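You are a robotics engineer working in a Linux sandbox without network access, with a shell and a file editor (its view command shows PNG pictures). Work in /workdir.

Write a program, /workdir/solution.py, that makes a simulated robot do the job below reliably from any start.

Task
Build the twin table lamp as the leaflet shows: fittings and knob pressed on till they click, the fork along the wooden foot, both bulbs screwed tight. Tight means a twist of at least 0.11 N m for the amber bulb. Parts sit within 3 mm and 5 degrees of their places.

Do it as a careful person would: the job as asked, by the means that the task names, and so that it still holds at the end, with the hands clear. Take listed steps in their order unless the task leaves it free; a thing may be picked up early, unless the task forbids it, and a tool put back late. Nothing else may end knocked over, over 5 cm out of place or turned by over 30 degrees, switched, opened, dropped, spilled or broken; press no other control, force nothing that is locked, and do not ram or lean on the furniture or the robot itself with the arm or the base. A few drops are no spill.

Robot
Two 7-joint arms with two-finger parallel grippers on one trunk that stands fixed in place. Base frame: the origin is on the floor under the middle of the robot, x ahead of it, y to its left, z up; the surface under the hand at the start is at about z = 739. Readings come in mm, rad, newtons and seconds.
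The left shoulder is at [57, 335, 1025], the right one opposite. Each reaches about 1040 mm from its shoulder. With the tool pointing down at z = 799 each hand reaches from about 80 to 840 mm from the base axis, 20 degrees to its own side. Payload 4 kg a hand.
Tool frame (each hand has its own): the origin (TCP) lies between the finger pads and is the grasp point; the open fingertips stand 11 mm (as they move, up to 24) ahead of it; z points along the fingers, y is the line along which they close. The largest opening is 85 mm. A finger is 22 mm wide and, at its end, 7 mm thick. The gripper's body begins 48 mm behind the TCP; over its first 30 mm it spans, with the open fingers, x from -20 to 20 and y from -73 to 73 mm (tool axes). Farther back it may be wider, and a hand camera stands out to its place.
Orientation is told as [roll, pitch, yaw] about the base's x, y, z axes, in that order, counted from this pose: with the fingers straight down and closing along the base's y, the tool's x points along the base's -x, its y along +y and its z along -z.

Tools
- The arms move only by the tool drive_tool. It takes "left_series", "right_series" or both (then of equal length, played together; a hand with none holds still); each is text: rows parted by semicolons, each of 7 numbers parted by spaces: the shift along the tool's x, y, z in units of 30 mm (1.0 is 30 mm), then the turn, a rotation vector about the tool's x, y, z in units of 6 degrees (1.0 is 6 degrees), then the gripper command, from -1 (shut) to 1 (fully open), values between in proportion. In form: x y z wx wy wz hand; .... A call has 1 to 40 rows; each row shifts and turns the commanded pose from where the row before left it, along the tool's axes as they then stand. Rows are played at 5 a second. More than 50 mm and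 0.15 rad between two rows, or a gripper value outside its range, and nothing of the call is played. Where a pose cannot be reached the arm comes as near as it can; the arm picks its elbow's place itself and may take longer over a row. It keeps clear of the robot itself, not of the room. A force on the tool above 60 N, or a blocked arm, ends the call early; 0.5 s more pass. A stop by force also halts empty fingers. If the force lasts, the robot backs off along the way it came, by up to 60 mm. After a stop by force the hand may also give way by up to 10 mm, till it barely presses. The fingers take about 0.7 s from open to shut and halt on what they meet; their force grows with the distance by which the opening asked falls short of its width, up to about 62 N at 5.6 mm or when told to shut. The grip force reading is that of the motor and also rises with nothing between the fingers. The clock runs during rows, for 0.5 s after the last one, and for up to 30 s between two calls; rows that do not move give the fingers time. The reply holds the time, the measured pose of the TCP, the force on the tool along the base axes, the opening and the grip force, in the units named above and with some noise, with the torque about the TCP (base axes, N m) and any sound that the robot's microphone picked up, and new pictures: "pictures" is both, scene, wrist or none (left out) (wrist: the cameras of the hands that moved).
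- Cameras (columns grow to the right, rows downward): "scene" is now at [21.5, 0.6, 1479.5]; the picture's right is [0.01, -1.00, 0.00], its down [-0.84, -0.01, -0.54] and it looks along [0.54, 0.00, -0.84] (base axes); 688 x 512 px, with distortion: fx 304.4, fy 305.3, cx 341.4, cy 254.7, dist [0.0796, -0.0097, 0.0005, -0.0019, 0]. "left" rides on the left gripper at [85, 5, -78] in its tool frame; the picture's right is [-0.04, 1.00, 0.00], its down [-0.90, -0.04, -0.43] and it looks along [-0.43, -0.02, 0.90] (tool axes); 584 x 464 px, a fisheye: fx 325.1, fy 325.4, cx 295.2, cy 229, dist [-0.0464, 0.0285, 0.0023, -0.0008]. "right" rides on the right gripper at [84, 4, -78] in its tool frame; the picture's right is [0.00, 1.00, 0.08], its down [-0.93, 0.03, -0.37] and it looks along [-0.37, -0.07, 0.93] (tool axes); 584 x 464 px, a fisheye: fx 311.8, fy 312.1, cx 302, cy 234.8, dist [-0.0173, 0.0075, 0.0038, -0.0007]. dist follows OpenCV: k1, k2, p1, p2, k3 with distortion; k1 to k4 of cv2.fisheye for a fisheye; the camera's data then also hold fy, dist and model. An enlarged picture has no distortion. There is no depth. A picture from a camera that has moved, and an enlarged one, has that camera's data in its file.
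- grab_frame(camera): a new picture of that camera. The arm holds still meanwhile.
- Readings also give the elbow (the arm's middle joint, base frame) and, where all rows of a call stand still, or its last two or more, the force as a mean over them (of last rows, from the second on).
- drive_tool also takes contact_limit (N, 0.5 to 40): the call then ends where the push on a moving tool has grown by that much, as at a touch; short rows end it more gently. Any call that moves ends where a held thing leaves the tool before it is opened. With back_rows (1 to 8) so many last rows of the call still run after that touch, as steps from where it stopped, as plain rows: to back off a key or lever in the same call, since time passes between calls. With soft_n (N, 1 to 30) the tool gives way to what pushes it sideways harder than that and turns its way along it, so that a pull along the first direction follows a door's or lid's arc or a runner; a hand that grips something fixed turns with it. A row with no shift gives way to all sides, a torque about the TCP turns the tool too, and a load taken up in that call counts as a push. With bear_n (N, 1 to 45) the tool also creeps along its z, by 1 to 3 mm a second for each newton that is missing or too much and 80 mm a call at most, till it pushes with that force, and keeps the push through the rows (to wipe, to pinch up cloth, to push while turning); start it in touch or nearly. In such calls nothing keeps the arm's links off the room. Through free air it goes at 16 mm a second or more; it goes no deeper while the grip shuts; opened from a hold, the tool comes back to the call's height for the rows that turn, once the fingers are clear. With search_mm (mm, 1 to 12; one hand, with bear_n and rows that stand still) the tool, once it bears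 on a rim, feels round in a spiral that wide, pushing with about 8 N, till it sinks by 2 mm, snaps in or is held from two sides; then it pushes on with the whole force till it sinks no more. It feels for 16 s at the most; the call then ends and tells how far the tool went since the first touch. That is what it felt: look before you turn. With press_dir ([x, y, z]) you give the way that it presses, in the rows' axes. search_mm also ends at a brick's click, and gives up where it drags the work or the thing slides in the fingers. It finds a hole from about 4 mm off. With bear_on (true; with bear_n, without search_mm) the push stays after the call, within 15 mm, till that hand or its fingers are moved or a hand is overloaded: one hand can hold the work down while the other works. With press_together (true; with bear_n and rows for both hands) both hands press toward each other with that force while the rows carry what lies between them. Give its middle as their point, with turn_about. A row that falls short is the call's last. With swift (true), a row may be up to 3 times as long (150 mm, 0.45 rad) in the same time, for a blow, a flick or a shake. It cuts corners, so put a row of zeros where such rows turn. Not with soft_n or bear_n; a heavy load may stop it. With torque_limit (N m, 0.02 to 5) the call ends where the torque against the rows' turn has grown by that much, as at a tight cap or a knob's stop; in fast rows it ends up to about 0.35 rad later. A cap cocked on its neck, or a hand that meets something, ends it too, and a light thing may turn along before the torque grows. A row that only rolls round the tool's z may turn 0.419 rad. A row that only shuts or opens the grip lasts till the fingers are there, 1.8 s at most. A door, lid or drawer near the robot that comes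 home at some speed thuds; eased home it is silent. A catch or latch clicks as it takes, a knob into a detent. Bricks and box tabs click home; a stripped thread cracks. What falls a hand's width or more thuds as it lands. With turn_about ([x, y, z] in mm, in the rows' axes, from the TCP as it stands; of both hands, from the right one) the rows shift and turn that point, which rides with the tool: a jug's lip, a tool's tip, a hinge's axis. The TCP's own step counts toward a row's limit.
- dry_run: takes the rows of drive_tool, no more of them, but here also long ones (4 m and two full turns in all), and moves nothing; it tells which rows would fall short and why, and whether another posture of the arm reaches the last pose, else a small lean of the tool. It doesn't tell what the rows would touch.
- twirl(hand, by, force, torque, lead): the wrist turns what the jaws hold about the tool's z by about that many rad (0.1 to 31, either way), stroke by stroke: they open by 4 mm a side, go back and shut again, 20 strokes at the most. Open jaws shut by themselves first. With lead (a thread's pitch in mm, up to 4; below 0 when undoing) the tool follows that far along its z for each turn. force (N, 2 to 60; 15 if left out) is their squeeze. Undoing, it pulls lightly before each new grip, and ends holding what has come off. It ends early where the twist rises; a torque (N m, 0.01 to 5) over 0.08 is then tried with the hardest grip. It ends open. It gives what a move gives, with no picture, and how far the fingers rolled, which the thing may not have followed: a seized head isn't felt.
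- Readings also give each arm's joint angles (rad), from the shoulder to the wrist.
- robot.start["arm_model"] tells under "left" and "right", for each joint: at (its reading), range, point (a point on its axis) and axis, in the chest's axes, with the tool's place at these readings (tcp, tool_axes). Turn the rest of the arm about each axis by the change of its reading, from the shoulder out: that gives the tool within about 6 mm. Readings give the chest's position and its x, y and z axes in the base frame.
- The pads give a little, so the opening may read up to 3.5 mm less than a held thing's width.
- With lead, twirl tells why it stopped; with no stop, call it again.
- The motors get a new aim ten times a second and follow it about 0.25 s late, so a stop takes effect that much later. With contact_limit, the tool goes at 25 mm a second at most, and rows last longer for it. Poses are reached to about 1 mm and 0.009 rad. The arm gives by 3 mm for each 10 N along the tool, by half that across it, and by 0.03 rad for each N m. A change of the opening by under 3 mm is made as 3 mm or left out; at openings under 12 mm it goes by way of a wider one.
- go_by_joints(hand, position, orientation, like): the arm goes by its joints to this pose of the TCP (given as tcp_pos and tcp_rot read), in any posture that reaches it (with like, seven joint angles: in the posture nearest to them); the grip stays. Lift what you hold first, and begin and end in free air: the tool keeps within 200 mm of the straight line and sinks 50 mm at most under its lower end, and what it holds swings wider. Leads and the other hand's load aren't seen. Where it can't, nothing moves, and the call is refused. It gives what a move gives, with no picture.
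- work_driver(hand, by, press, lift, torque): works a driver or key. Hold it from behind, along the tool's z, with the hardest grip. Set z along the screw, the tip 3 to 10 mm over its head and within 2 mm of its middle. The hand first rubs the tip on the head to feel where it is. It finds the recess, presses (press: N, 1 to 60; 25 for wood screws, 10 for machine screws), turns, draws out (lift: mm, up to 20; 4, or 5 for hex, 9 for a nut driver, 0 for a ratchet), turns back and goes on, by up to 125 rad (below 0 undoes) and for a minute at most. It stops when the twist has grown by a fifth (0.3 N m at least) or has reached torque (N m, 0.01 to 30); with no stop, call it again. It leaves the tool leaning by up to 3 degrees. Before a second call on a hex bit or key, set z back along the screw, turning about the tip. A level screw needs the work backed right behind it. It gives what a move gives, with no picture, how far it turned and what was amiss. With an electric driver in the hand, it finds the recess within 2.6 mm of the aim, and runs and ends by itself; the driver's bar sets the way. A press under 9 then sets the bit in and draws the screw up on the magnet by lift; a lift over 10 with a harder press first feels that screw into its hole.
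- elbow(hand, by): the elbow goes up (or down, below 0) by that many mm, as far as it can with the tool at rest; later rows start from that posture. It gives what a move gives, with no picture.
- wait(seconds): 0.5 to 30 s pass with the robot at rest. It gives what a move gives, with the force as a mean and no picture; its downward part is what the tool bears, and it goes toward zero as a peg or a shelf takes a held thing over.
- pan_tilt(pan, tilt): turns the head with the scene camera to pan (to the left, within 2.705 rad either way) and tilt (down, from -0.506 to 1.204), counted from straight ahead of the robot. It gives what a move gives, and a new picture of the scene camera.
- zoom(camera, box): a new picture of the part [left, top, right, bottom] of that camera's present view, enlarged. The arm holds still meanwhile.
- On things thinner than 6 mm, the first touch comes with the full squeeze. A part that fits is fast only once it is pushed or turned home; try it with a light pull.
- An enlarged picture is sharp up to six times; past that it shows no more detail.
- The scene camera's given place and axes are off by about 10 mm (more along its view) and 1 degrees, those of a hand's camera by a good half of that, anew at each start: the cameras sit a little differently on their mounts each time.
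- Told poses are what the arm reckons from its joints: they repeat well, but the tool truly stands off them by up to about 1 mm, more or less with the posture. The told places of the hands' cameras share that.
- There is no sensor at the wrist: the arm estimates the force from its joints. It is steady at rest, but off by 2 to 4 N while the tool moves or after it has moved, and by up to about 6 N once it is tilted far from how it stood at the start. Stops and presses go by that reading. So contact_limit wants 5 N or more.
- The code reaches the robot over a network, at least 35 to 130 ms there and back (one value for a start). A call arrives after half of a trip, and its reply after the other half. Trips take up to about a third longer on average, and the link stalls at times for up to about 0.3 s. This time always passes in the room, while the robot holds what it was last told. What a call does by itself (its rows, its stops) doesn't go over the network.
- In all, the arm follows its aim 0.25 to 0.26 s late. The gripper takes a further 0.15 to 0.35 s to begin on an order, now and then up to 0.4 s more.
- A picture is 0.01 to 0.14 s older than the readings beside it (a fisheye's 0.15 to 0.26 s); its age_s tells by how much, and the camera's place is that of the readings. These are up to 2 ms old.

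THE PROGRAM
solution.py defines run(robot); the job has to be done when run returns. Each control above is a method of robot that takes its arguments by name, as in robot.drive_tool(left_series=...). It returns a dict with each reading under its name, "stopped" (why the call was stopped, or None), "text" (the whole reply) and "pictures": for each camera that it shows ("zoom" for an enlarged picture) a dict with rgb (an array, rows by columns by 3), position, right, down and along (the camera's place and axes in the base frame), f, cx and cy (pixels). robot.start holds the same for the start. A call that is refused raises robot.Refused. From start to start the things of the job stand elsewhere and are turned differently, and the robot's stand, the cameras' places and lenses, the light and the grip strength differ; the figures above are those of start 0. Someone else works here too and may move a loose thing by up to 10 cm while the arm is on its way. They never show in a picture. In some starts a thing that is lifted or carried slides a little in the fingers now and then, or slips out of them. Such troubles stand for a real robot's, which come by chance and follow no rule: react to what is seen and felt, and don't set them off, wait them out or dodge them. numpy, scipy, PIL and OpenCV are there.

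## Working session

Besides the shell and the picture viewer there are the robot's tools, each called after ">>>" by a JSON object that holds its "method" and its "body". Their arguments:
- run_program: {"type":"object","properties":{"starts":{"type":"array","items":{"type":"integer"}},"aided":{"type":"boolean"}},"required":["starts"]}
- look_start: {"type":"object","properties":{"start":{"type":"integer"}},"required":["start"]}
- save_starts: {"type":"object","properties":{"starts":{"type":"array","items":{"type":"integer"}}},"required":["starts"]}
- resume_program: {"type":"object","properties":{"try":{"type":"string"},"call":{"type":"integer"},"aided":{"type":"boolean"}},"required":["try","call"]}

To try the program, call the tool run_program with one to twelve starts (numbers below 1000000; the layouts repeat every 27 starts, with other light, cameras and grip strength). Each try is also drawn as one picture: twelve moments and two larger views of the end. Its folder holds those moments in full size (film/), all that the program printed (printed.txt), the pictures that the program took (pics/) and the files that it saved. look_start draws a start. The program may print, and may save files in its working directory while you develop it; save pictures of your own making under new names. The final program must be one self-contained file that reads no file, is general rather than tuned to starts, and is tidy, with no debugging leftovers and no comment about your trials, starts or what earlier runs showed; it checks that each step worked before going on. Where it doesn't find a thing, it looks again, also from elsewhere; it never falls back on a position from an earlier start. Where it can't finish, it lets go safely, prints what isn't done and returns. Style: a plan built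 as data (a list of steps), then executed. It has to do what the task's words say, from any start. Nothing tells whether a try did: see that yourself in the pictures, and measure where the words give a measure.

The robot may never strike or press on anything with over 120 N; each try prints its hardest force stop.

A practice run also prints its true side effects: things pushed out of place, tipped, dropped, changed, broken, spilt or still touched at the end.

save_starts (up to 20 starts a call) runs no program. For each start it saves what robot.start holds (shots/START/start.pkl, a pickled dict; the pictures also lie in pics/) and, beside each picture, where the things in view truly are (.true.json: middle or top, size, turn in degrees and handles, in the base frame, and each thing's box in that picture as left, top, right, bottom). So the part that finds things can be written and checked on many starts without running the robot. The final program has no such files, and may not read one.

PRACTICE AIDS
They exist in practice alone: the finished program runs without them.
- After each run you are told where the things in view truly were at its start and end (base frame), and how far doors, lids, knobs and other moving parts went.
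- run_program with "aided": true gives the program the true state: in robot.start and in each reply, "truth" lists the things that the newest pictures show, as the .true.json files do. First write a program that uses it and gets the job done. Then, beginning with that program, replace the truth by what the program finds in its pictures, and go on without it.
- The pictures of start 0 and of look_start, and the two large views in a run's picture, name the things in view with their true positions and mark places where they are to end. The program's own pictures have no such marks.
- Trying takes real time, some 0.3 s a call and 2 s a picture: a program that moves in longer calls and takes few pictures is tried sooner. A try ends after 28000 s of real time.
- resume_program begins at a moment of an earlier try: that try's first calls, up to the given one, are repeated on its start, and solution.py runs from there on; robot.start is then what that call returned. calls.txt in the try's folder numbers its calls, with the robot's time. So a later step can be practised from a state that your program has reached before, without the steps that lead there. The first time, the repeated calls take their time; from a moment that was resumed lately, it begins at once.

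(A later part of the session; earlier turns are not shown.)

```bash
cd /workdir && cat src/70_planner.py src/25_parts.py
```

```text
# ---------------------------------------------------------------- choosing grips and ways

@dataclass(frozen=True)
class Grip:
    """A zone on a part's axis where the fingers can pinch it."""
    width: float
    floor: float          # the fingertips reach down to this height on the part
    heights: tuple        # the pinch point lies between these
    skew: float = 0.1     # how far the closing line may point along the axis
    across: bool = False  # the fingers must close along the part's y
    spare: float = 12.0   # how much wider than the part the fingers open
    aside: float = 0.0    # how far the zone stands off the part's axis, along its y
    cost: float = 0.0


GRIPS = {
    "foot": [Grip(27.5, 39, (47, 52), aside=12)],
    "knob": [Grip(28, 4.5, (9, 16))],
    "stem": [Grip(19.8, 56, (60, 75)), Grip(19.8, 22, (33, 38), cost=3)],
    "fork": [Grip(27.5, 24, (30, 44), across=True), Grip(20, 50.5, (57, 62), cost=5), Grip(27.5, 0, (7, 7), cost=5)],
    "cap": [Grip(27, 4, (8, 15))],
    "holder": [Grip(28, 28, (36, 45)), Grip(20, 0, (1, 1), cost=3)],
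    "bulb": [Grip(36, 40, (40, 40), skew=0.5), Grip(36, 40, (40, 40), skew=0.72, spare=8, cost=6)],
    "shade": [Grip(56, 48, (50, 66))],
}
BRIM = Grip(56, 0, (15, 15), spare=18)  # where a holder is steadied, well below the hand that turns its bulb
PAD_DEPTH, PAD_HALF_WIDTH = 8.5, 11.0  # the pinch point lies this far from a pad's end and from its sides
LIFT, HOVER = 32.0, 62.0


@dataclass(eq=False)
class Hold:
    part: Part
    held: np.ndarray  # the part's pose in the tool frame
    width: float
    spare: float = 12.0

    @property
    def opening(self):
        return round(self.width + self.spare)

    def tool(self, pose):
        """The tool's pose that puts the part at this pose."""
        return pose @ inverse(self.held)


@dataclass
class Way:
    """How an arm takes a part up, and where it can then put it."""
    cost: float
    arm: Arm
    hold: Hold
    pick: np.ndarray
    place: np.ndarray = None


def by_cost(ways):
    return sorted((way for way in ways if np.isfinite(way.cost)), key=lambda way: way.cost)


def backed(tool, by):
    return tool @ shift(-Z * by)


def hover(arm, tool):
    """The pose from which the tool comes in, and to which it goes back."""
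    return arm.raised(backed(tool, HOVER), backed(tool, HOVER)[2, 3])


class Planner:
    """Weighs poses and paths against the arms' reach and the things on the table."""

    def __init__(self, rig, bench):
        self.rig, self.bench = rig, bench
        self.missed = []  # tool poses at which taking or putting down went wrong

    def clearances(self, arm, cloud, poses, without):
        """How near points that ride on the tool come to the table, the clutter, the other hand and each part."""
        points = np.vstack([apply(pose, cloud) for pose in poses])
        gaps = [points[:, 2].min() - self.bench.table, self.bench.clutter_distance(points).min()]
        hands = [(PALM, other.pose) for other in self.rig.arms if other is not arm]
        for shape, pose in hands + self.bench.things(without):
            near = points[length(points - apply(pose, shape.middle)) < shape.radius + 30]
            gaps.append(shape.distance(apply(inverse(pose), near)).min() if len(near) else 30)
        return np.array(gaps)

    def cost(self, arm, hold, tool, lift):
        """How bad it is to close or open the fingers at this pose, with the part going straight up or down by lift."""
        poses = [tool, backed(tool, LIFT), shift(Z * lift) @ tool, hover(arm, tool)]
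        strain = max(arm.strain(pose) for pose in poses)
        if np.isinf(strain):
            return strain
        table, *gaps = self.clearances(arm, hand_points(hold.opening), poses, hold.part)
        if min(table, *gaps) < 0:
            return np.inf
        misses = sum(length((tool - pose)[:3, 3]) < 20 and abs(tool - pose)[:3, :3].max() < 0.3 for pose in self.missed)
        return strain + 5 * misses + sum((max(0, 15 - gap) / 10) ** 2 + 2 * max(0, 4 - gap) for gap in gaps)

    def holds(self, part, grips, leans):
        """All ways in which fingers that close level can pinch the part, as (cost, hold, tool pose)."""
        scale, axis, ground = self.bench.scale, part.pose[:3, 2], part.shape.lowest(part.pose)
        for grip, yaw, lean in itertools.product(grips, ROUND, np.radians(leans)):
            closing = ring(np.array(heading(part.pose[:3, 0]) + yaw))
            if abs(closing @ axis) > grip.skew or grip.across and abs(closing @ part.pose[:3, 1]) < 0.99:
                continue
            ahead = apply(turn(closing * lean), -Z)
            side = np.cross(closing, ahead)
            height = grip.floor * scale - PAD_DEPTH * (ahead @ axis) + PAD_HALF_WIDTH * abs(side @ axis)
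            pinch = apply(part.pose, Y * grip.aside * scale + Z * np.clip(height, *np.multiply(grip.heights, scale)))
            pinch[2] = max(pinch[2], ground + 3 + PAD_DEPTH * np.cos(lean) + PAD_HALF_WIDTH * abs(np.sin(lean)))
            tool = backed(frame(side, closing, ahead, pinch), fingertip(grip.width * scale) - PAD_DEPTH)
            pose = part.pose if part.has_heading else part.pose @ turn(Z * yaw * np.sign(axis[2]))
            yield grip.cost + abs(lean) + 2 * lean ** 2 + 3 * abs(closing @ axis), \
                Hold(part, inverse(tool) @ pose, grip.width * scale, grip.spare), tool

    def picks(self, part, grips=(), leans=np.arange(-60, 61, 7.5), lift=LIFT):
        """Ways of taking hold of the part, best first; the leans of the tool are in degrees."""
        ways = []
        for cost, hold, tool in self.holds(part, grips or GRIPS[part.kind], leans):
            if part.shape.distance(apply(inverse(hold.held), hand_points(hold.opening))).min() > 0.8:
                ways += [Way(cost + self.cost(arm, hold, tool, lift), arm, hold, tool) for arm in self.rig.arms]
        return by_cost(ways)

    def from_above(self, part, height, width, leans=(0,)):
        """Ways of bringing the fingertips down to a height on the part's axis, best first."""
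        ways = []
        for arm, yaw, lean in itertools.product(self.rig.arms, ROUND, leans):
            tool = tool_pose(part.pose[:3, 3] + Z * height, yaw, lean * np.cross(unit(part.middle - arm.shoulder), Z))
            tool = backed(tool, fingertip(width))
            hold = Hold(part, inverse(tool) @ part.pose, width)
            ways.append(Way(10 * lean + self.cost(arm, hold, tool, 0), arm, hold, tool))
        return by_cost(ways)

    def first_feasible(self, ways):
        """The first of the ways whose pick the robot can get to, or None."""
        for way in ways[:30]:
            there = self.route(way.arm, way.arm.pose, hover(way.arm, way.pick), None)
            if there and way.arm.can_follow([*there, way.pick]):
                return way
        return None

    def placings(self, way, goals, lift, most_lean):
        """The way, carried on to each of the part's goal poses that suits it, best first."""
        arm, hold, ways = way.arm, way.hold, []
        end_on = max(0, 0.9 - angle(apply(inverse(hold.held), arm.mount[:3, 3]) - hold.part.shape.middle, Z))
        for tool in map(hold.tool, goals):
            lean = angle(tool[:3, 2], -Z)
            if lean < most_lean:
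                cost = 2 * lean + 2 * lean ** 2 + end_on * (10 if hold.part.kind == "bulb" else 1)
                ways.append(Way(way.cost + cost + self.cost(arm, hold, tool, lift), arm, hold, way.pick, tool))
        return by_cost(ways)

    def transfer(self, picks, goals, lift, most_lean):
        """The best way from one of the picks to one of the goals that the robot can follow, or None."""
        ways = []
        for pick in picks:
            if len(ways) > 8 and pick.cost > ways[8].cost:
                break
            ways = by_cost(ways + self.placings(pick, goals, lift, most_lean)[:2])
        for way in ways[:20]:
            arm, lifted, above = way.arm, shift(Z * LIFT) @ way.pick, shift(Z * lift) @ way.place
            there = self.route(arm, arm.pose, hover(arm, way.pick), None)
            onward = there and self.route(arm, lifted, above, way.hold)
            if onward and arm.can_follow([*there, way.pick, lifted, *onward, way.place]):
                return way
        return None

    def cloud(self, hold):
        """Points on the hand and on what it holds."""
        if hold is None:
            return hand_points(WIDEST)
        return np.vstack([hand_points(round(hold.width)), apply(hold.held, hold.part.shape.skin(5)[0])])

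    def is_roomy(self, arm, pose):
        return self.clearances(arm, self.cloud(None), [pose], None).min() > 25

    def is_near_lamp(self, arm, pose):
        """Whether the lamp, if it is moved, can be in the way of the hand at this pose."""
        points, foot = apply(pose, self.cloud(arm.hold)), self.bench.lamp["foot"]
        low = points[points[:, 2] < self.bench.lamp_points[:, 2].max() + 10]
        return bool((length((low - foot.middle)[:, :2]) < foot.shape.radius + STRAY).any())

    def route(self, arm, start, end, hold, least_margin=6):
        """Waypoints from start to end, over the loose things and if possible over the lamp; None if there are none."""
        cloud, load = self.cloud(hold), hold and hold.part
        at_ends = self.clearances(arm, cloud, [start, end], load)
        floors = self.bench.table + np.arange(115, 330, 35)
        over_lamp = max(self.bench.lamp_points[:, 2].max() + 26, floors[0])
        for margin, floor in itertools.product(sorted({20, 6, least_margin})[::-1], (over_lamp, *floors)):
            up, down = (arm.climb(pose, floor - apply(pose, cloud)[:, 2].min()) for pose in (start, end))
            corners = up + down[::-1]
            poses = arm.path([start, *corners, end], 15, 0.12)
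            if margin > 6 and np.isinf(sum(map(arm.strain, corners))) or not all(map(arm.reaches, poses[2:])):
                continue
            if (self.clearances(arm, cloud, poses, load) > np.minimum(at_ends - 3, margin)).all():
                return [*corners, end]
        return None

    def vantage(self, arm, above, mouth):
        """A pose near the given one from which the camera sees the mouth of a seat past the held part."""
        hold, rim = arm.hold, mouth + 14 * ring(ROUND)
        options = []
        for share, aside, rise in itertools.product((0.25, 0.5, 0.75, 1), (-45, 0, 45), (0, 20, 50, 90)):
            pose = shift(share * (mouth - (above @ arm.mount)[:3, 3]) * [1, 1, 0]) @ above @ shift(Y * aside)
            pose = arm.raised(pose, pose[2, 3] + rise)
            camera = pose @ arm.mount
            ray, back = mouth - camera[:3, 3], inverse(pose @ hold.held)
            line = arm.line(above, pose, 10, 1)
            if (np.isfinite(arm.strain(pose)) and angle(ray, camera[:3, 2]) < 0.5 and length(ray) > 100
                    and self.clearances(arm, self.cloud(hold), line, hold.part).min() > 6):
                hidden = hold.part.shape.hides(apply(back, rim), apply(back, camera[:3, 3])).mean()
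                options.append((pose, -2 * hidden - angle(ray, -Z) - abs(rise - 20) / 200 - abs(aside) / 300))
        ranked = (pose for pose, _ in sorted(options, key=lambda option: -option[1]))
        return next((pose for pose in ranked if self.route(arm, arm.pose, pose, hold)), above)


# ---------------------------------------------------------------- the kit, at its drawn size

def arc(radius, height, first, last, count):
    return [(max(radius * np.cos(a), 0).round(6), height + radius * np.sin(a))
            for a in np.radians(np.linspace(first, last, count))]


def fork_arm(side):
    outward = shift([0, 0, 34.5]) @ turn(Y * side * np.pi / 2)
    bend = [shift([side * (48 + 14 * np.sin(a)), 0, 48.5 - 14 * np.cos(a)]) @ turn(Y * side * (np.pi / 2 - a))
            for a in np.radians([15, 45, 75])]
    return [rod("pale", 13.6, 0, 26, outward, rims=(2,)),
            rod("pale", 10, 24, 40, outward, rims=()),
            rod("pale", 13.6, 38, 48, outward, rims=(1,)),
            *(rod("pale", 13.3, -6.5, 6.5, at, rims=()) for at in bend),
            Lathe("pale", [(0, 48), (13.7, 48), (13.7, 68), (11.2, 68), (10.2, 67), (10.2, 54), (0, 54)], (2, 4),
                  shift([side * 62, 0, 0]))]


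SHAPES = {
    "foot": Shape(
        Box("brown", (179.4, 109.4, 30), shift([0, 0, 18.6]), 3),
        rod("pale", 26, 34, 37, shift([0, 12, 0])),
        tube("pale", 10.15, 13.75, 37, 57, shift([0, 12, 0]), rims=(2, 3)),
        rod("brass", 16, 33, 34.2, shift([58, -28, 0]), rims=(2,)),
        rod("brass", 3, 33, 47, shift([58, -28, 0]), rims=())),
    "knob": Shape(Lathe("black", [(0, 13), (3.2, 13), (3.2, 0), (14, 0), (14, 17), (12.5, 18.5), (0, 18.5)], (2, 3, 4))),
    "stem": Shape(tube("pale", 7.7, 9.9, 0, 80)),
    "fork": Shape(
        Lathe("pale", [(0, 20), (10.2, 20), (10.2, 0), (13.75, 0), (13.75, 49), (0, 49)], (2, 3, 4)),
        rod("pale", 10, 49, 61), *fork_arm(1), *fork_arm(-1)),
    "cap": Shape(Lathe("red", [(0, 12), (10.2, 12), (10.2, 0), (13.5, 0), (13.5, 16.5), (10.5, 19.6), (0, 20.5)], (2, 3, 4, 5))),
    "holder": Shape(Lathe("black", [(0, 0), (9, 0), (10, 1), (10, 14), (28, 14), (28, 17), (25, 17), (25, 22), (23, 25),
                                    (14, 25), (14, 48), (8.4, 48), (7.3, 47), (7.3, 32), (0, 32)],
                          (2, 4, 5, 7, 8, 10, 11))),
    "bulb": Shape(
        Lathe("pale", [(0, 0), (3, 0), (6.6, 4), (6.6, 16), (0, 16)]),
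        Lathe("pale", [(0, 16), (7, 16), (9, 18), (13.5, 27), (0, 27)], (1, 3)),
        Lathe("amber", [(0, 27), (13.5, 27), *arc(18, 40, -30, 90, 33)])),
    "shade": Shape(tube("pale", 25.5, 28, 0, 70)),
}

# The tilts, in degrees about its own x axis, at which each part can come to rest.
REST_TILTS = {"foot": (0,), "fork": (0, 90, 180), "shade": (0, 90), "holder": (0, 36, 114, 180), "bulb": (0, 71),
              "stem": (0, 90), "cap": (0, 90, 180), "knob": (0, 90, 180)}


def rest_turns(kind, tilt):
    """The ways in which a part can be turned when it rests at that tilt."""
    yaws = np.radians(np.arange(0, 360, 10)) if tilt % 180 or kind in ("foot", "fork") else [0]
    return [turn(Z * yaw) @ turn(X * np.radians(tilt)) for yaw in yaws]


def table_tilts(kind):
    """The tilts at which a part can be put on the bare table."""
    return [tilt for tilt in REST_TILTS[kind] if tilt or kind != "bulb"]
```

```bash
cd /workdir && sed -n 1,290p src/80_builder.py
```

```text
# ---------------------------------------------------------------- doing the steps

TABLE_GUESS = 739.0
STATIONS = [(440, 320, 0.1), (570, 330, 0.4), (720, 320, 0.45), (720, 80, 0.45), (570, 90, 0.4), (410, 80, 0.3)]
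CIRCUIT = [(2.4, 0, 0), (1.2, 0.1, 0.45), (1.2, 0.1, -0.4), (0, 0.45, 0), (-1.2, 0.1, 0.4), (-1.2, 0.1, -0.45),
           (-2.4, 0.15, 0)]
ATTEMPTS = 8
NECK = 28.0              # the height on a bulb down to which the turning fingers reach
THREAD = (11.0, 21.0)    # a bulb is home after a turn that lies between these
SNUG, TIGHT = 0.06, 0.3  # twists in N m; the job asks for 0.11, and the arm feels them only roughly


class LampMoved(Trouble):
    """The lamp has been seen at a new place."""


class Builder:
    """Looks, takes the parts and fits them."""

    def __init__(self, robot):
        self.rig = Rig(robot)
        self.bench = self.planner = None
        self.watchful = False  # whether the head's camera can make out the foot
        self.tight = False     # whether the present bulb has been tightened

    # ---- moving and looking

    def travel(self, arm, pose):
        """Takes an arm to the pose through free air, with the other one parked unless it holds the lamp."""
        for other in self.rig.arms:
            if other is not arm and not other.hold:
                self.park(other)
        self.move(arm, pose)

    def park(self, arm):
        if length(arm.position - arm.parking[:3, 3]) > 15:
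            self.move(arm, arm.parking)
            arm.untwist()

    def move(self, arm, pose):
        """Goes to the pose; where the way ends near the lamp it goes in slow stages, with an eye on that."""
        waypoints = self.planner.route(arm, arm.pose, pose, arm.hold, 1.5) if self.planner else [pose]
        if not waypoints:
            raise Trouble(f"the {arm.hand} arm has no clear way")
        wary = []
        while self.planner and waypoints and self.planner.is_near_lamp(arm, waypoints[-1]):
            wary.insert(0, waypoints.pop())
        arm.go(arm.pose, *waypoints, step=30 if arm.hold else 45)
        for stage in arm.path([arm.pose, *wary], 70, 0.5):
            self.watch_lamp()
            if arm.feel(stage, limit=12, step=5):
                raise Trouble(f"the {arm.hand} hand met something on its way")

    def watch_lamp(self):
        """Sees by the head's camera whether someone has moved the lamp."""
        foot = self.bench.lamp["foot"]
        pose, merit = self.bench.spot_foot(self.rig.look(foot.middle, foot.shape.radius + STRAY))
        if self.watchful and merit > CREDIBLE and length((pose - foot.pose)[:3, 3]) > 6:
            self.bench.move(self.bench.lamp.values(), pose @ inverse(foot.pose))
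            raise LampMoved("the lamp has been moved")

    def tour(self, arm, poses):
        """Wide pictures from as many of the poses as the arm can get to."""
        arm.asked_gap, views = WIDEST, []
        for pose in poses:
            if np.isfinite(arm.strain(pose)) and (not self.planner or self.planner.is_roomy(arm, pose)):
                self.travel(arm, pose)
                views.append(arm.look_wide())
        return views

    def look_over_table(self, outward):
        return [view for arm in self.rig.arms for view in self.tour(arm, [
            tool_pose([x, arm.side * (y + outward), TABLE_GUESS + 300], arm.side * np.pi, (0, -lean))
            for x, y, lean in STATIONS])]

    def look_round(self, arm, point, distance):
        """Pictures of a point from all sides: the circuit lists the hand's roll and its outward and sideways lean."""
        bearing = heading(point - arm.shoulder)
        out, sideways = ring(bearing + np.array([0, np.pi / 2]))
        turns = [tool_pose([0, 0, 0], bearing + np.pi + roll, out * aside - sideways * ahead) for roll, ahead, aside in CIRCUIT]
        poses = [shift(point - apply(turned @ arm.mount, Z * distance)) @ turned for turned in turns]
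        return self.tour(arm, [arm.raised(pose, max(pose[2, 3], TABLE_GUESS + 155)) for pose in poses])

    def get_bearings(self, outward):
        """Finds the foot, calibrates both hand cameras on it, and takes stock."""
        views, shape = self.look_over_table(outward), SHAPES["foot"].scaled(0.97)
        learn_table_colour(views, TABLE_GUESS)
        rough, merit = rough_foot(shape, Volume(views, TABLE_GUESS))
        if merit < CREDIBLE:
            raise Trouble("the foot is not to be seen")
        for arm in self.rig.arms[::-1]:
            views += self.look_round(arm, apply(rough, shape.middle), 260)
            arm.go(arm.raised(arm.pose, TABLE_GUESS + 260))
        found = calibrate(shape, rough, views)
        if found is None:
            raise Trouble("the pictures of the foot disagree")
        bench = Bench(found[0], 0.97 * found[1])
        bench.update(Volume(views, bench.table), PLAN[0])
        self.calibrate_head(bench)
        self.bench, self.planner = bench, Planner(self.rig, bench)

    def calibrate_head(self, bench):
        """Makes the head's camera see the foot where the hands' cameras see it."""
        self.clear_hands()
        foot = bench.lamp["foot"]
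        view = self.rig.look(foot.middle, foot.shape.radius + STRAY)
        learn_table_colour([view], bench.table)
        seen, merit = apparent_pose(foot.shape, bench.spot_foot(view)[0], view)
        view.lens.fix = inverse(view.told) @ foot.pose @ inverse(seen) @ view.pose
        self.watchful = merit > CREDIBLE

    def take_stock(self, step, outward):
        views = self.look_over_table(outward)
        for arm in self.rig.arms[::-1]:
            views += self.look_round(arm, np.array([560, arm.side * (100 + outward), self.bench.table]), 380)
        self.bench.update(Volume(views, self.bench.table), step)

    def sight(self, arm, part, guess):
        """A part's pose, measured from near by."""
        view = arm.look(apply(guess, part.shape.middle), part.shape.radius + 12)
        pose, merit = part.locate(guess, [view], self.bench.things(part), 1.5 if part.kind == "fork" else 0.3)
        if merit < CREDIBLE:
            raise Trouble(f"the {part.kind} is not where it was")
        return pose

    def sight_load(self, arm):
        """Measures how the part sits in the fingers; returns how far that is from what was thought."""
        hold, tool = arm.hold, arm.pose
        shape, thought = hold.part.shape, tool @ hold.held
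        view = arm.look(apply(thought, shape.middle), shape.radius + 10)
        plane = [unit(np.cross(apply(thought, shape.middle) - view.eye, tool[:3, 1])), 0.2 * tool[:3, 1]]
        swivel = 0.2 * (hold.part.kind == "fork")
        moves = freedom(1.5, 1, 1.5, 0.01, 0.04, swivel / 6, axes=tool)
        guesses = swivelled(shape, thought, thought[:3, 2], spaced(-swivel, swivel, 0.05))
        pose, merit = locate(shape, guesses, [view], moves, span=4, plane=plane)
        if merit < 0.55:
            pinch = apply(tool, Z * (fingertip(hold.width) - PAD_DEPTH))
            guesses = [shift(-Z * sunk) @ turn(tool[:3, 1] * by, pinch) @ thought
                       for sunk in (0, 4, 8) for by in spaced(-0.4, 0.4, 0.08)]
            pose, merit = best_of([(pose, merit), locate(shape, guesses, [view], 2 * moves, span=8, plane=plane)])
        if merit < CREDIBLE:
            raise Trouble(f"the {hold.part.kind} does not show in the fingers as it should")
        hold.held = inverse(tool) @ pose
        return length(pose[:3, 3] - thought[:3, 3])

    def sight_seat(self, arm, step, views):
        """Adds a picture of the step's seat to the views; returns the seat's pose by all of them."""
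        owner = self.bench.lamp[step.onto]
        views.append(arm.look(self.mouth(step), 40))
        if arm.hold:
            views[-1].screens.append((arm.hold.part.shape, arm.pose @ arm.hold.held))
        swivel = 0.06 * (owner.kind == "fork")
        pose, merit = locate(owner.shape, swivelled(owner.shape, owner.pose, Z, sorted({-swivel, 0, swivel}, key=abs)), views,
                             freedom(4, 4, 0.7, 0, 0, swivel / 2), self.bench.things(owner, *self.bench.loose), span=8)
        if merit < CREDIBLE:
            self.watch_lamp()
            raise Trouble(f"the {step.onto} is not where it was")
        return self.bench.seat(step, pose)

    def sight_lamp(self):
        """Measures from above how foot and fork stand."""
        self.clear_hands()
        middle = self.bench.lamp["fork"].middle
        arm = min(self.rig.arms, key=lambda arm: abs(length(arm.shoulder - middle) - 580))
        bearing = heading(middle - arm.shoulder)
        turned = tool_pose([0, 0, 0], bearing + np.pi, -0.4 * ring(np.array(bearing + np.pi / 2)))
        arm.asked_gap = WIDEST
        self.travel(arm, arm.raised(shift(middle - apply(turned @ arm.mount, Z * 290)) @ turned, middle[2] + 185))
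        if not self.bench.follow_lamp([arm.look(middle, 170)]):
            raise Trouble("the lamp is not where it was")

    def mouth(self, step):
        return self.bench.seat(step)[:3, 3] + Z * min(step.depth, 15)

    # ---- taking and putting down

    def take(self, way):
        """Closes the fingers on a part."""
        arm, hold, part = way.arm, way.hold, way.hold.part
        arm.asked_gap = hold.opening
        self.planner.missed.append(way.pick)
        self.travel(arm, hover(arm, way.pick))
        pose = self.sight(arm, part, way.pick @ hold.held)
        arm.go(backed(hold.tool(pose), LIFT))
        pose = self.sight(arm, part, pose)
        if arm.feel(hold.tool(pose)):
            raise Trouble(f"the fingers met something on their way to the {part.kind}")
        arm.settle(hold.tool(pose))
        hold.held = inverse(arm.pose) @ pose
        arm.open_to(0)
        if abs(arm.gap - hold.width) > 4:
            arm.open_to(hold.opening)
            raise Trouble(f"the fingers did not close on the {part.kind}")
        arm.hold = hold
        self.planner.missed.pop()

    def take_up(self, way):
        self.take(way)
        way.arm.go(shift(Z * LIFT) @ way.arm.pose, step=10)
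        self.sight_load(way.arm)

    def let_go(self, arm):
        arm.open_to(arm.hold.opening)
        self.back_off(arm)

    @staticmethod
    def back_off(arm):
        arm.go(backed(arm.pose, LIFT), hover(arm, arm.pose), step=15)

    def placing(self, arm, goals, lift, most_lean):
        """The tool's best pose for putting what it holds at one of the goals, or None."""
        for way in self.planner.placings(Way(0, arm, arm.hold, arm.pose), goals, lift, most_lean)[:10]:
            route = self.planner.route(arm, arm.pose, shift(Z * lift) @ way.place, arm.hold, 1.5)
            if route and arm.can_follow([*route, way.place]):
                return way.place
        return None

    def put_down(self, arm):
        """Puts the held part on a free spot of the table, as near to upright as it goes, or else straight down."""
        tools = (self.placing(arm, self.bench.resting_poses(arm.hold.part, tilt), LIFT, 1.25)
                 for tilt in table_tilts(arm.hold.part.kind))
        tool = next((tool for tool in tools if tool is not None), None)
        if tool is not None:
            self.planner.missed.append(tool)
            self.travel(arm, shift(Z * LIFT) @ tool)
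            self.planner.missed.pop()
        part = arm.hold.part
        height = part.shape.lowest(arm.pose @ arm.hold.held) - self.bench.table
        for stage in arm.line(arm.pose, shift(-Z * (height + 2)) @ arm.pose, 70, 1):
            if arm.feel(stage, limit=5):
                break
        part.pose = self.bench.at_rest(part, arm.pose @ arm.hold.held)
        if tool is None:
            self.planner.missed.append(arm.pose)
        self.let_go(arm)

    def shift_lamp(self, crowded=()):
        """Takes the lamp by its middle to where the hands have more room and reach; tells whether it could."""
        self.clear_hands()
        by = self.bench.better_stand(crowded)
        ways = [way for part in self.bench.lamp.values() if part.kind in ("foot", "stem", "fork", "cap")
                for way in self.planner.picks(part, leans=np.arange(-70, 71, 10), lift=0)]
        way = self.planner.first_feasible(sorted(ways, key=lambda way: way.cost + way.pick[2, 3] / 8))
        if by is None or not way:
            return False
        self.take(way)
        arm, start, lift = way.arm, way.arm.pose, 5 if way.hold.part.kind == "foot" else 1.5
        for offset in (Z * lift, Z * lift + by, by):
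            if arm.feel(shift(offset) @ start, limit=25):
                break
        self.bench.move(self.bench.lamp.values(), shift((arm.position - start[:3, 3]) * [1, 1, 0]))
        self.let_go(arm)
        if self.bench.crown:
            self.sight_lamp()
        return True

    def seated_poses(self, step, seat):
        """The poses that the part may have in its seat."""
        if step.kind == "fork":
            return [shift(seat[:3, 3]) @ turn(Z * (heading(self.bench.lamp["foot"].pose[:3, 0]) + yaw)) for yaw in (0, np.pi)]
        return [shift(seat[:3, 3]) @ turn(Z * yaw) for yaw in ROUND]

    def entry(self, step):
        """The goals of a step, the height from which the part comes down, and how far the tool may lean."""
        return (self.seated_poses(step, self.bench.seat(step)), step.depth * self.bench.scale + 10,
                1.25 if step.kind == "bulb" else 0.6)

    def fetch(self, step):
        """Takes up a part so that it can go into its seat; one that lies badly is put down better first."""
        for bearable in (14, 25, np.inf, np.inf, np.inf):
            parts = [part for part in self.bench.loose if part.kind == step.kind]
            if not parts:
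                raise Trouble(f"no {step.kind} is to be seen")
            self.clear_hands()
            picks = {part: self.planner.picks(part) for part in parts}
            direct = self.planner.transfer(by_cost(sum(picks.values(), [])), *self.entry(step))
            detours = (self.planner.transfer(picks[part], self.bench.resting_poses(part, tilt), LIFT, 1.2)
                       for tilt in table_tilts(step.kind) for part in parts if not direct or direct.cost > bearable)
            detour = next((way for way in detours if way and (not direct or way.cost < direct.cost - 10)), None)
            way = detour or direct
            cramped = not way or way.cost > bearable and self.bench.lamp_gap(way.hold.part.middle) < 45
            if cramped and self.shift_lamp(parts):
                continue
            if not way:
                break
            self.take_up(way)
            if way is direct:
                return way.arm
            self.put_down(way.arm)
        raise Trouble(f"no hand can take the {step.kind} to its seat")
```

```bash
cd /workdir && sed -n 290,550p src/80_builder.py
```

```text
        raise Trouble(f"no hand can take the {step.kind} to its seat")

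    # ---- fitting

    def line_up(self, arm, step):
        """Brings the held part right over the mouth of its seat; returns the seat's measured pose."""
        goals, lift, most_lean = self.entry(step)
        tool = self.placing(arm, goals, lift, most_lean + 0.15)
        if tool is None:
            raise Trouble(f"the {step.kind} cannot get to its seat as it is held")
        self.travel(arm, self.planner.vantage(arm, shift(Z * lift) @ tool, self.mouth(step)))
        self.sight_load(arm)
        views = []
        seat = self.sight_seat(arm, step, views)
        for _ in range(3):
            arm.go(self.over_seat(arm, step, seat, lift), step=20)
            if self.sight_load(arm) < 1.5:
                break
        seat = self.sight_seat(arm, step, views)
        arm.go(self.over_seat(arm, step, seat, lift - 6))
        arm.settle(self.over_seat(arm, step, seat, lift - 6))
        return seat

    def over_seat(self, arm, step, seat, height):
        """The nearest pose of the tool at which the held part stands upright over the seat."""
        now = arm.pose @ arm.hold.held
        goal = shift(seat[:3, 3] - now[:3, 3]) @ turn(swing(now[:3, 2], Z), now[:3, 3]) @ now
        if step.kind == "fork":
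            goal = max(self.seated_poses(step, seat), key=lambda pose: pose[:3, 0] @ now[:3, 0])
        return shift(Z * height) @ arm.hold.tool(goal)

    @staticmethod
    def left_to_go(arm, seat):
        return (arm.pose @ arm.hold.held)[2, 3] - seat[2, 3]

    def lower(self, arm, seat):
        """Lowers the held part and tells whether it touched; a fork is kept along the foot, since its click may lock it."""
        is_fork = arm.hold.part.kind == "fork"
        for height in (7, -8) if is_fork else (-8,):
            touched = arm.feel(shift(Z * (height - self.left_to_go(arm, seat))) @ arm.pose, limit=6)
            if is_fork and not self.rig.clicked:
                self.sight_load(arm)
                self.turn_along_foot(arm, arm.pose @ arm.hold.held)
            if touched:
                return True
        return False

    def turn_along_foot(self, arm, pose):
        """Turns the hand about the axis of a fork in this pose, till that lies along the foot."""
        twist = self.bench.twist(pose)
        if abs(twist) > np.radians(1):
            arm.feel(turn(-Z * twist, pose[:3, 3]) @ arm.pose, limit=25)

    def enter(self, arm, step, within):
        """Leads the held part into its seat till it is within so many mm of home; returns the seat's pose."""
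        for _ in range(4):
            try:
                seat = self.line_up(arm, step)
                touched = self.lower(arm, seat)
                if not self.rig.clicked:
                    self.watch_lamp()
                for force, options in ((20 if step.action == "press_on" else 9, {}), (9, {"search_mm": 3})):
                    if within < self.left_to_go(arm, seat) < 25:
                        arm.bear(force, **options)
                        arm.bear(1)
                if self.rig.clicked or touched and self.left_to_go(arm, seat) < within:
                    return seat
            except LampMoved as moved:
                print(f"{step.name}: {moved}")
            arm.feel(shift(Z * max(step.depth + 10 - self.left_to_go(arm, self.bench.seat(step)), 0)) @ arm.pose, limit=25)
        raise Trouble(f"the {step.kind} does not go into its seat")

    def leave_in_seat(self, arm, step, seat):
        """Lets the part go and sees that it stays; returns the pose in which it is seen."""
        part = self.bench.lamp[step.name] = arm.hold.part
        self.bench.loose = [other for other in self.bench.loose if other is not part]
        part.pose = shift(Z * max(self.left_to_go(arm, seat), 0)) @ seat
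        self.let_go(arm)
        pose, merit = self.bench.in_seat(step, seat, [arm.look(part.middle, part.shape.radius + 12)])
        if merit < CREDIBLE:
            raise Trouble(f"the {step.name} does not show in its seat")
        part.pose[:3, :3] = pose[:3, :3]
        return pose

    def press(self, arm, forces):
        """Pushes down harder and harder till there is a click, then eases off."""
        for force in forces:
            if not self.rig.clicked:
                arm.bear(force)
        arm.bear(1)

    def press_on(self, step):
        """Presses a part into its seat till it clicks: as it is held, and if need be with the shut fingertips."""
        if step.name not in self.bench.lamp:
            arm, self.rig.clicked = self.fetch(step), False
            seat = self.enter(arm, step, step.depth * self.bench.scale - 3)
            self.press(arm, (14, 22))
            self.leave_in_seat(arm, step, seat)
        part = self.bench.lamp[step.name]
        if not self.rig.clicked:
            if step.kind == "fork" and abs(self.bench.twist(part.pose)) > np.radians(1.5):
                self.straighten(step)
            self.press_with_fingertips(step)
        part.pose[2, 3] = self.bench.seat(step)[2, 3]

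    def press_with_fingertips(self, step):
        part, home = self.bench.lamp[step.name], self.bench.seat(step)[2, 3]
        self.clear_hands()
        way = self.planner.first_feasible(self.planner.from_above(part, part.shape.top, 0, (0, 0.15, 0.3)))
        if not way:
            raise Trouble(f"no hand can press on the {step.name}")
        if not self.come_down(way, part, gap=0, beyond=10 + part.pose[2, 3] - home):
            raise Trouble(f"the fingers did not meet the {step.name}")
        self.press(way.arm, (25, 35, 45, 54))
        proud = (way.arm.pose @ way.hold.held)[2, 3] - home
        self.back_off(way.arm)
        if not self.rig.clicked and abs(proud) > 2 + PAD_HALF_WIDTH * angle(way.pick[:3, 2], -Z):
            raise Trouble(f"the {step.name} has not clicked home")

    def come_down(self, way, guide, gap, beyond=0):
        """Lowers a hand on to the lamp, aiming by the guide; tells whether it touched something."""
        arm, way.arm.asked_gap = way.arm, gap
        self.travel(arm, hover(arm, way.pick))
        tool = shift((self.sight(arm, guide, guide.pose) - guide.pose)[:3, 3]) @ way.pick
        arm.go(shift(Z * 30) @ tool)
        arm.settle(shift(Z * 30) @ tool)
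        touched = arm.feel(shift(-Z * beyond) @ tool)
        self.watch_lamp()
        return touched

    def set_on(self, step):
        """Sets a shade over its bulb; it is down on the holder's brim if its top is right over the holder."""
        def is_askew(pose, seat):
            return length((apply(pose, 2 * self.bench.shapes[step.kind].middle) - seat[:3, 3])[:2]) > 4

        if step.name in self.bench.lamp and is_askew(self.bench.lamp[step.name].pose, self.bench.seat(step)):
            self.bench.loose.append(self.bench.lamp.pop(step.name))
        if step.name not in self.bench.lamp:
            arm = self.fetch(step)
            seat = self.enter(arm, step, 6)
            if is_askew(self.leave_in_seat(arm, step, seat), seat):
                raise Trouble(f"the {step.name} does not sit on its holder")

    def screw_in(self, step):
        """Stands a bulb in its socket and turns it tight, while the other hand keeps the holder from turning along."""
        if step.name not in self.bench.lamp:
            self.ways_to_turn(step)
            arm = self.fetch(step)
            self.leave_in_seat(arm, step, self.enter(arm, step, 11 * self.bench.scale))
        if not self.tight:
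            self.turn_bulb(step, *self.ways_to_turn(step))
            self.sight_lamp()
        if not self.tight:
            raise Trouble(f"the {step.name} does not get tight")

    def turn_bulb(self, step, steadying, turning):
        arm, bulb = turning.arm, turning.hold.part
        self.take(steadying)
        if self.come_down(turning, self.bench.lamp[step.onto], turning.hold.opening):
            raise Trouble(f"the fingers met something on their way to the {step.name}")
        self.tight = self.run_down(arm) and self.tighten(arm)
        bulb.pose = self.bench.seat(step)
        arm.open_to(turning.hold.opening)
        self.back_off(arm)
        arm.unwind()

    def ways_to_turn(self, step):
        """How one hand can steady the holder from the side, camera down, and the other can turn the bulb from above."""
        for _ in range(4):
            self.clear_hands()
            bulb = self.bench.lamp.get(step.name) or Part(step.kind, self.bench.shapes[step.kind], self.bench.seat(step))
            turns = self.planner.from_above(bulb, NECK * self.bench.scale, 40)
            pinches = [way for way in self.planner.picks(self.bench.lamp[step.onto], [BRIM], (-70, 70)) if way.pick[2, 0] < 0]
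            pairs = [(self.planner.first_feasible([way for way in pinches if way.arm is arm]),
                      self.planner.first_feasible([way for way in turns if way.arm is not arm])) for arm in self.rig.arms]
            if any(map(all, pairs)):
                return min(filter(all, pairs), key=lambda pair: pair[0].cost + pair[1].cost)
            if not self.shift_lamp():
                break
        raise Trouble(f"the two hands cannot get at the {step.name}")

    @staticmethod
    def run_down(arm):
        """Turns a bulb gently and tells whether it got home; one that jams on the way is cocked, and is undone."""
        rolled = 0.0
        for torque in (SNUG, SNUG, 2 * SNUG, 3 * SNUG):
            rolled += arm.twirl(THREAD[1] - rolled, 10, torque)[0]
            if rolled > THREAD[0]:
                return True
        arm.twirl(-THREAD[1], 25, 2 * TIGHT)
        return False

    @staticmethod
    def tighten(arm):
        """Twists a snug bulb till it gives no more; tells whether it came to that."""
        twists = (arm.twirl(1.5, 25, TIGHT) for _ in range(8))
        return any(resisted and rolled < 0.08 for rolled, resisted in twists)

    def straighten(self, step):
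        """Sees whether the fork lies along the foot, and turns it if not: by a shade, once these are on."""
        fork = self.bench.lamp[step.name]
        shades = [part for part in self.bench.crown if part.kind == "shade"]
        for allowed in np.radians([3, 3.5, 4.5] if shades else [1.5, 2, 2.5, 3]):
            self.sight_lamp()
            if abs(self.bench.twist(fork.pose)) < allowed:
                return
            self.clear_hands()
            way = self.planner.first_feasible(by_cost(sum(map(self.planner.picks, shades or [fork]), [])))
            if way:
                self.take(way)
                self.turn_along_foot(way.arm, fork.pose)
                self.let_go(way.arm)
        raise Trouble("the fork does not lie along the foot")

    # ---- the whole job

    def clear_hands(self):
        """Puts down whatever is held and takes both hands out of the way."""
        for arm in sorted(self.rig.arms, key=lambda arm: (bool(arm.hold), arm.position[2])):
            if arm.hold and arm.hold.part in self.bench.lamp.values():
                self.let_go(arm)
            elif arm.hold:
                self.put_down(arm)
            elif self.planner and not self.planner.is_roomy(arm, arm.pose):
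                self.back_off(arm)
            self.park(arm)

    def carry_out(self, step):
        """Does a step; after trouble it clears the hands, looks over the table anew and tries again."""
        self.rig.clicked = self.tight = False
        for attempt in range(ATTEMPTS):
            outward = (0, 0, 200, -60)[attempt % 4]
            try:
                if self.bench and attempt:
                    with contextlib.suppress(LampMoved):
                        self.watch_lamp()
                self.clear_hands()
                if not self.bench:
                    self.get_bearings(outward)
                elif attempt:
                    self.take_stock(step, outward)
                getattr(self, step.action)(step)
                return True
            except Trouble as trouble:
                print(f"{step.name}: {trouble}")
        return False


def run(robot):
    builder = Builder(robot)
    for arm in builder.rig.arms:
        arm.unwind()
    undone = list(itertools.dropwhile(builder.carry_out, PLAN))
    try:
        builder.clear_hands()
    except Trouble as trouble:
        print(f"The hands are not clear: {trouble}")
    print("Not done: " + ", ".join(f"{step.action} {step.name}" for step in undone) if undone else "The lamp is built.")
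```

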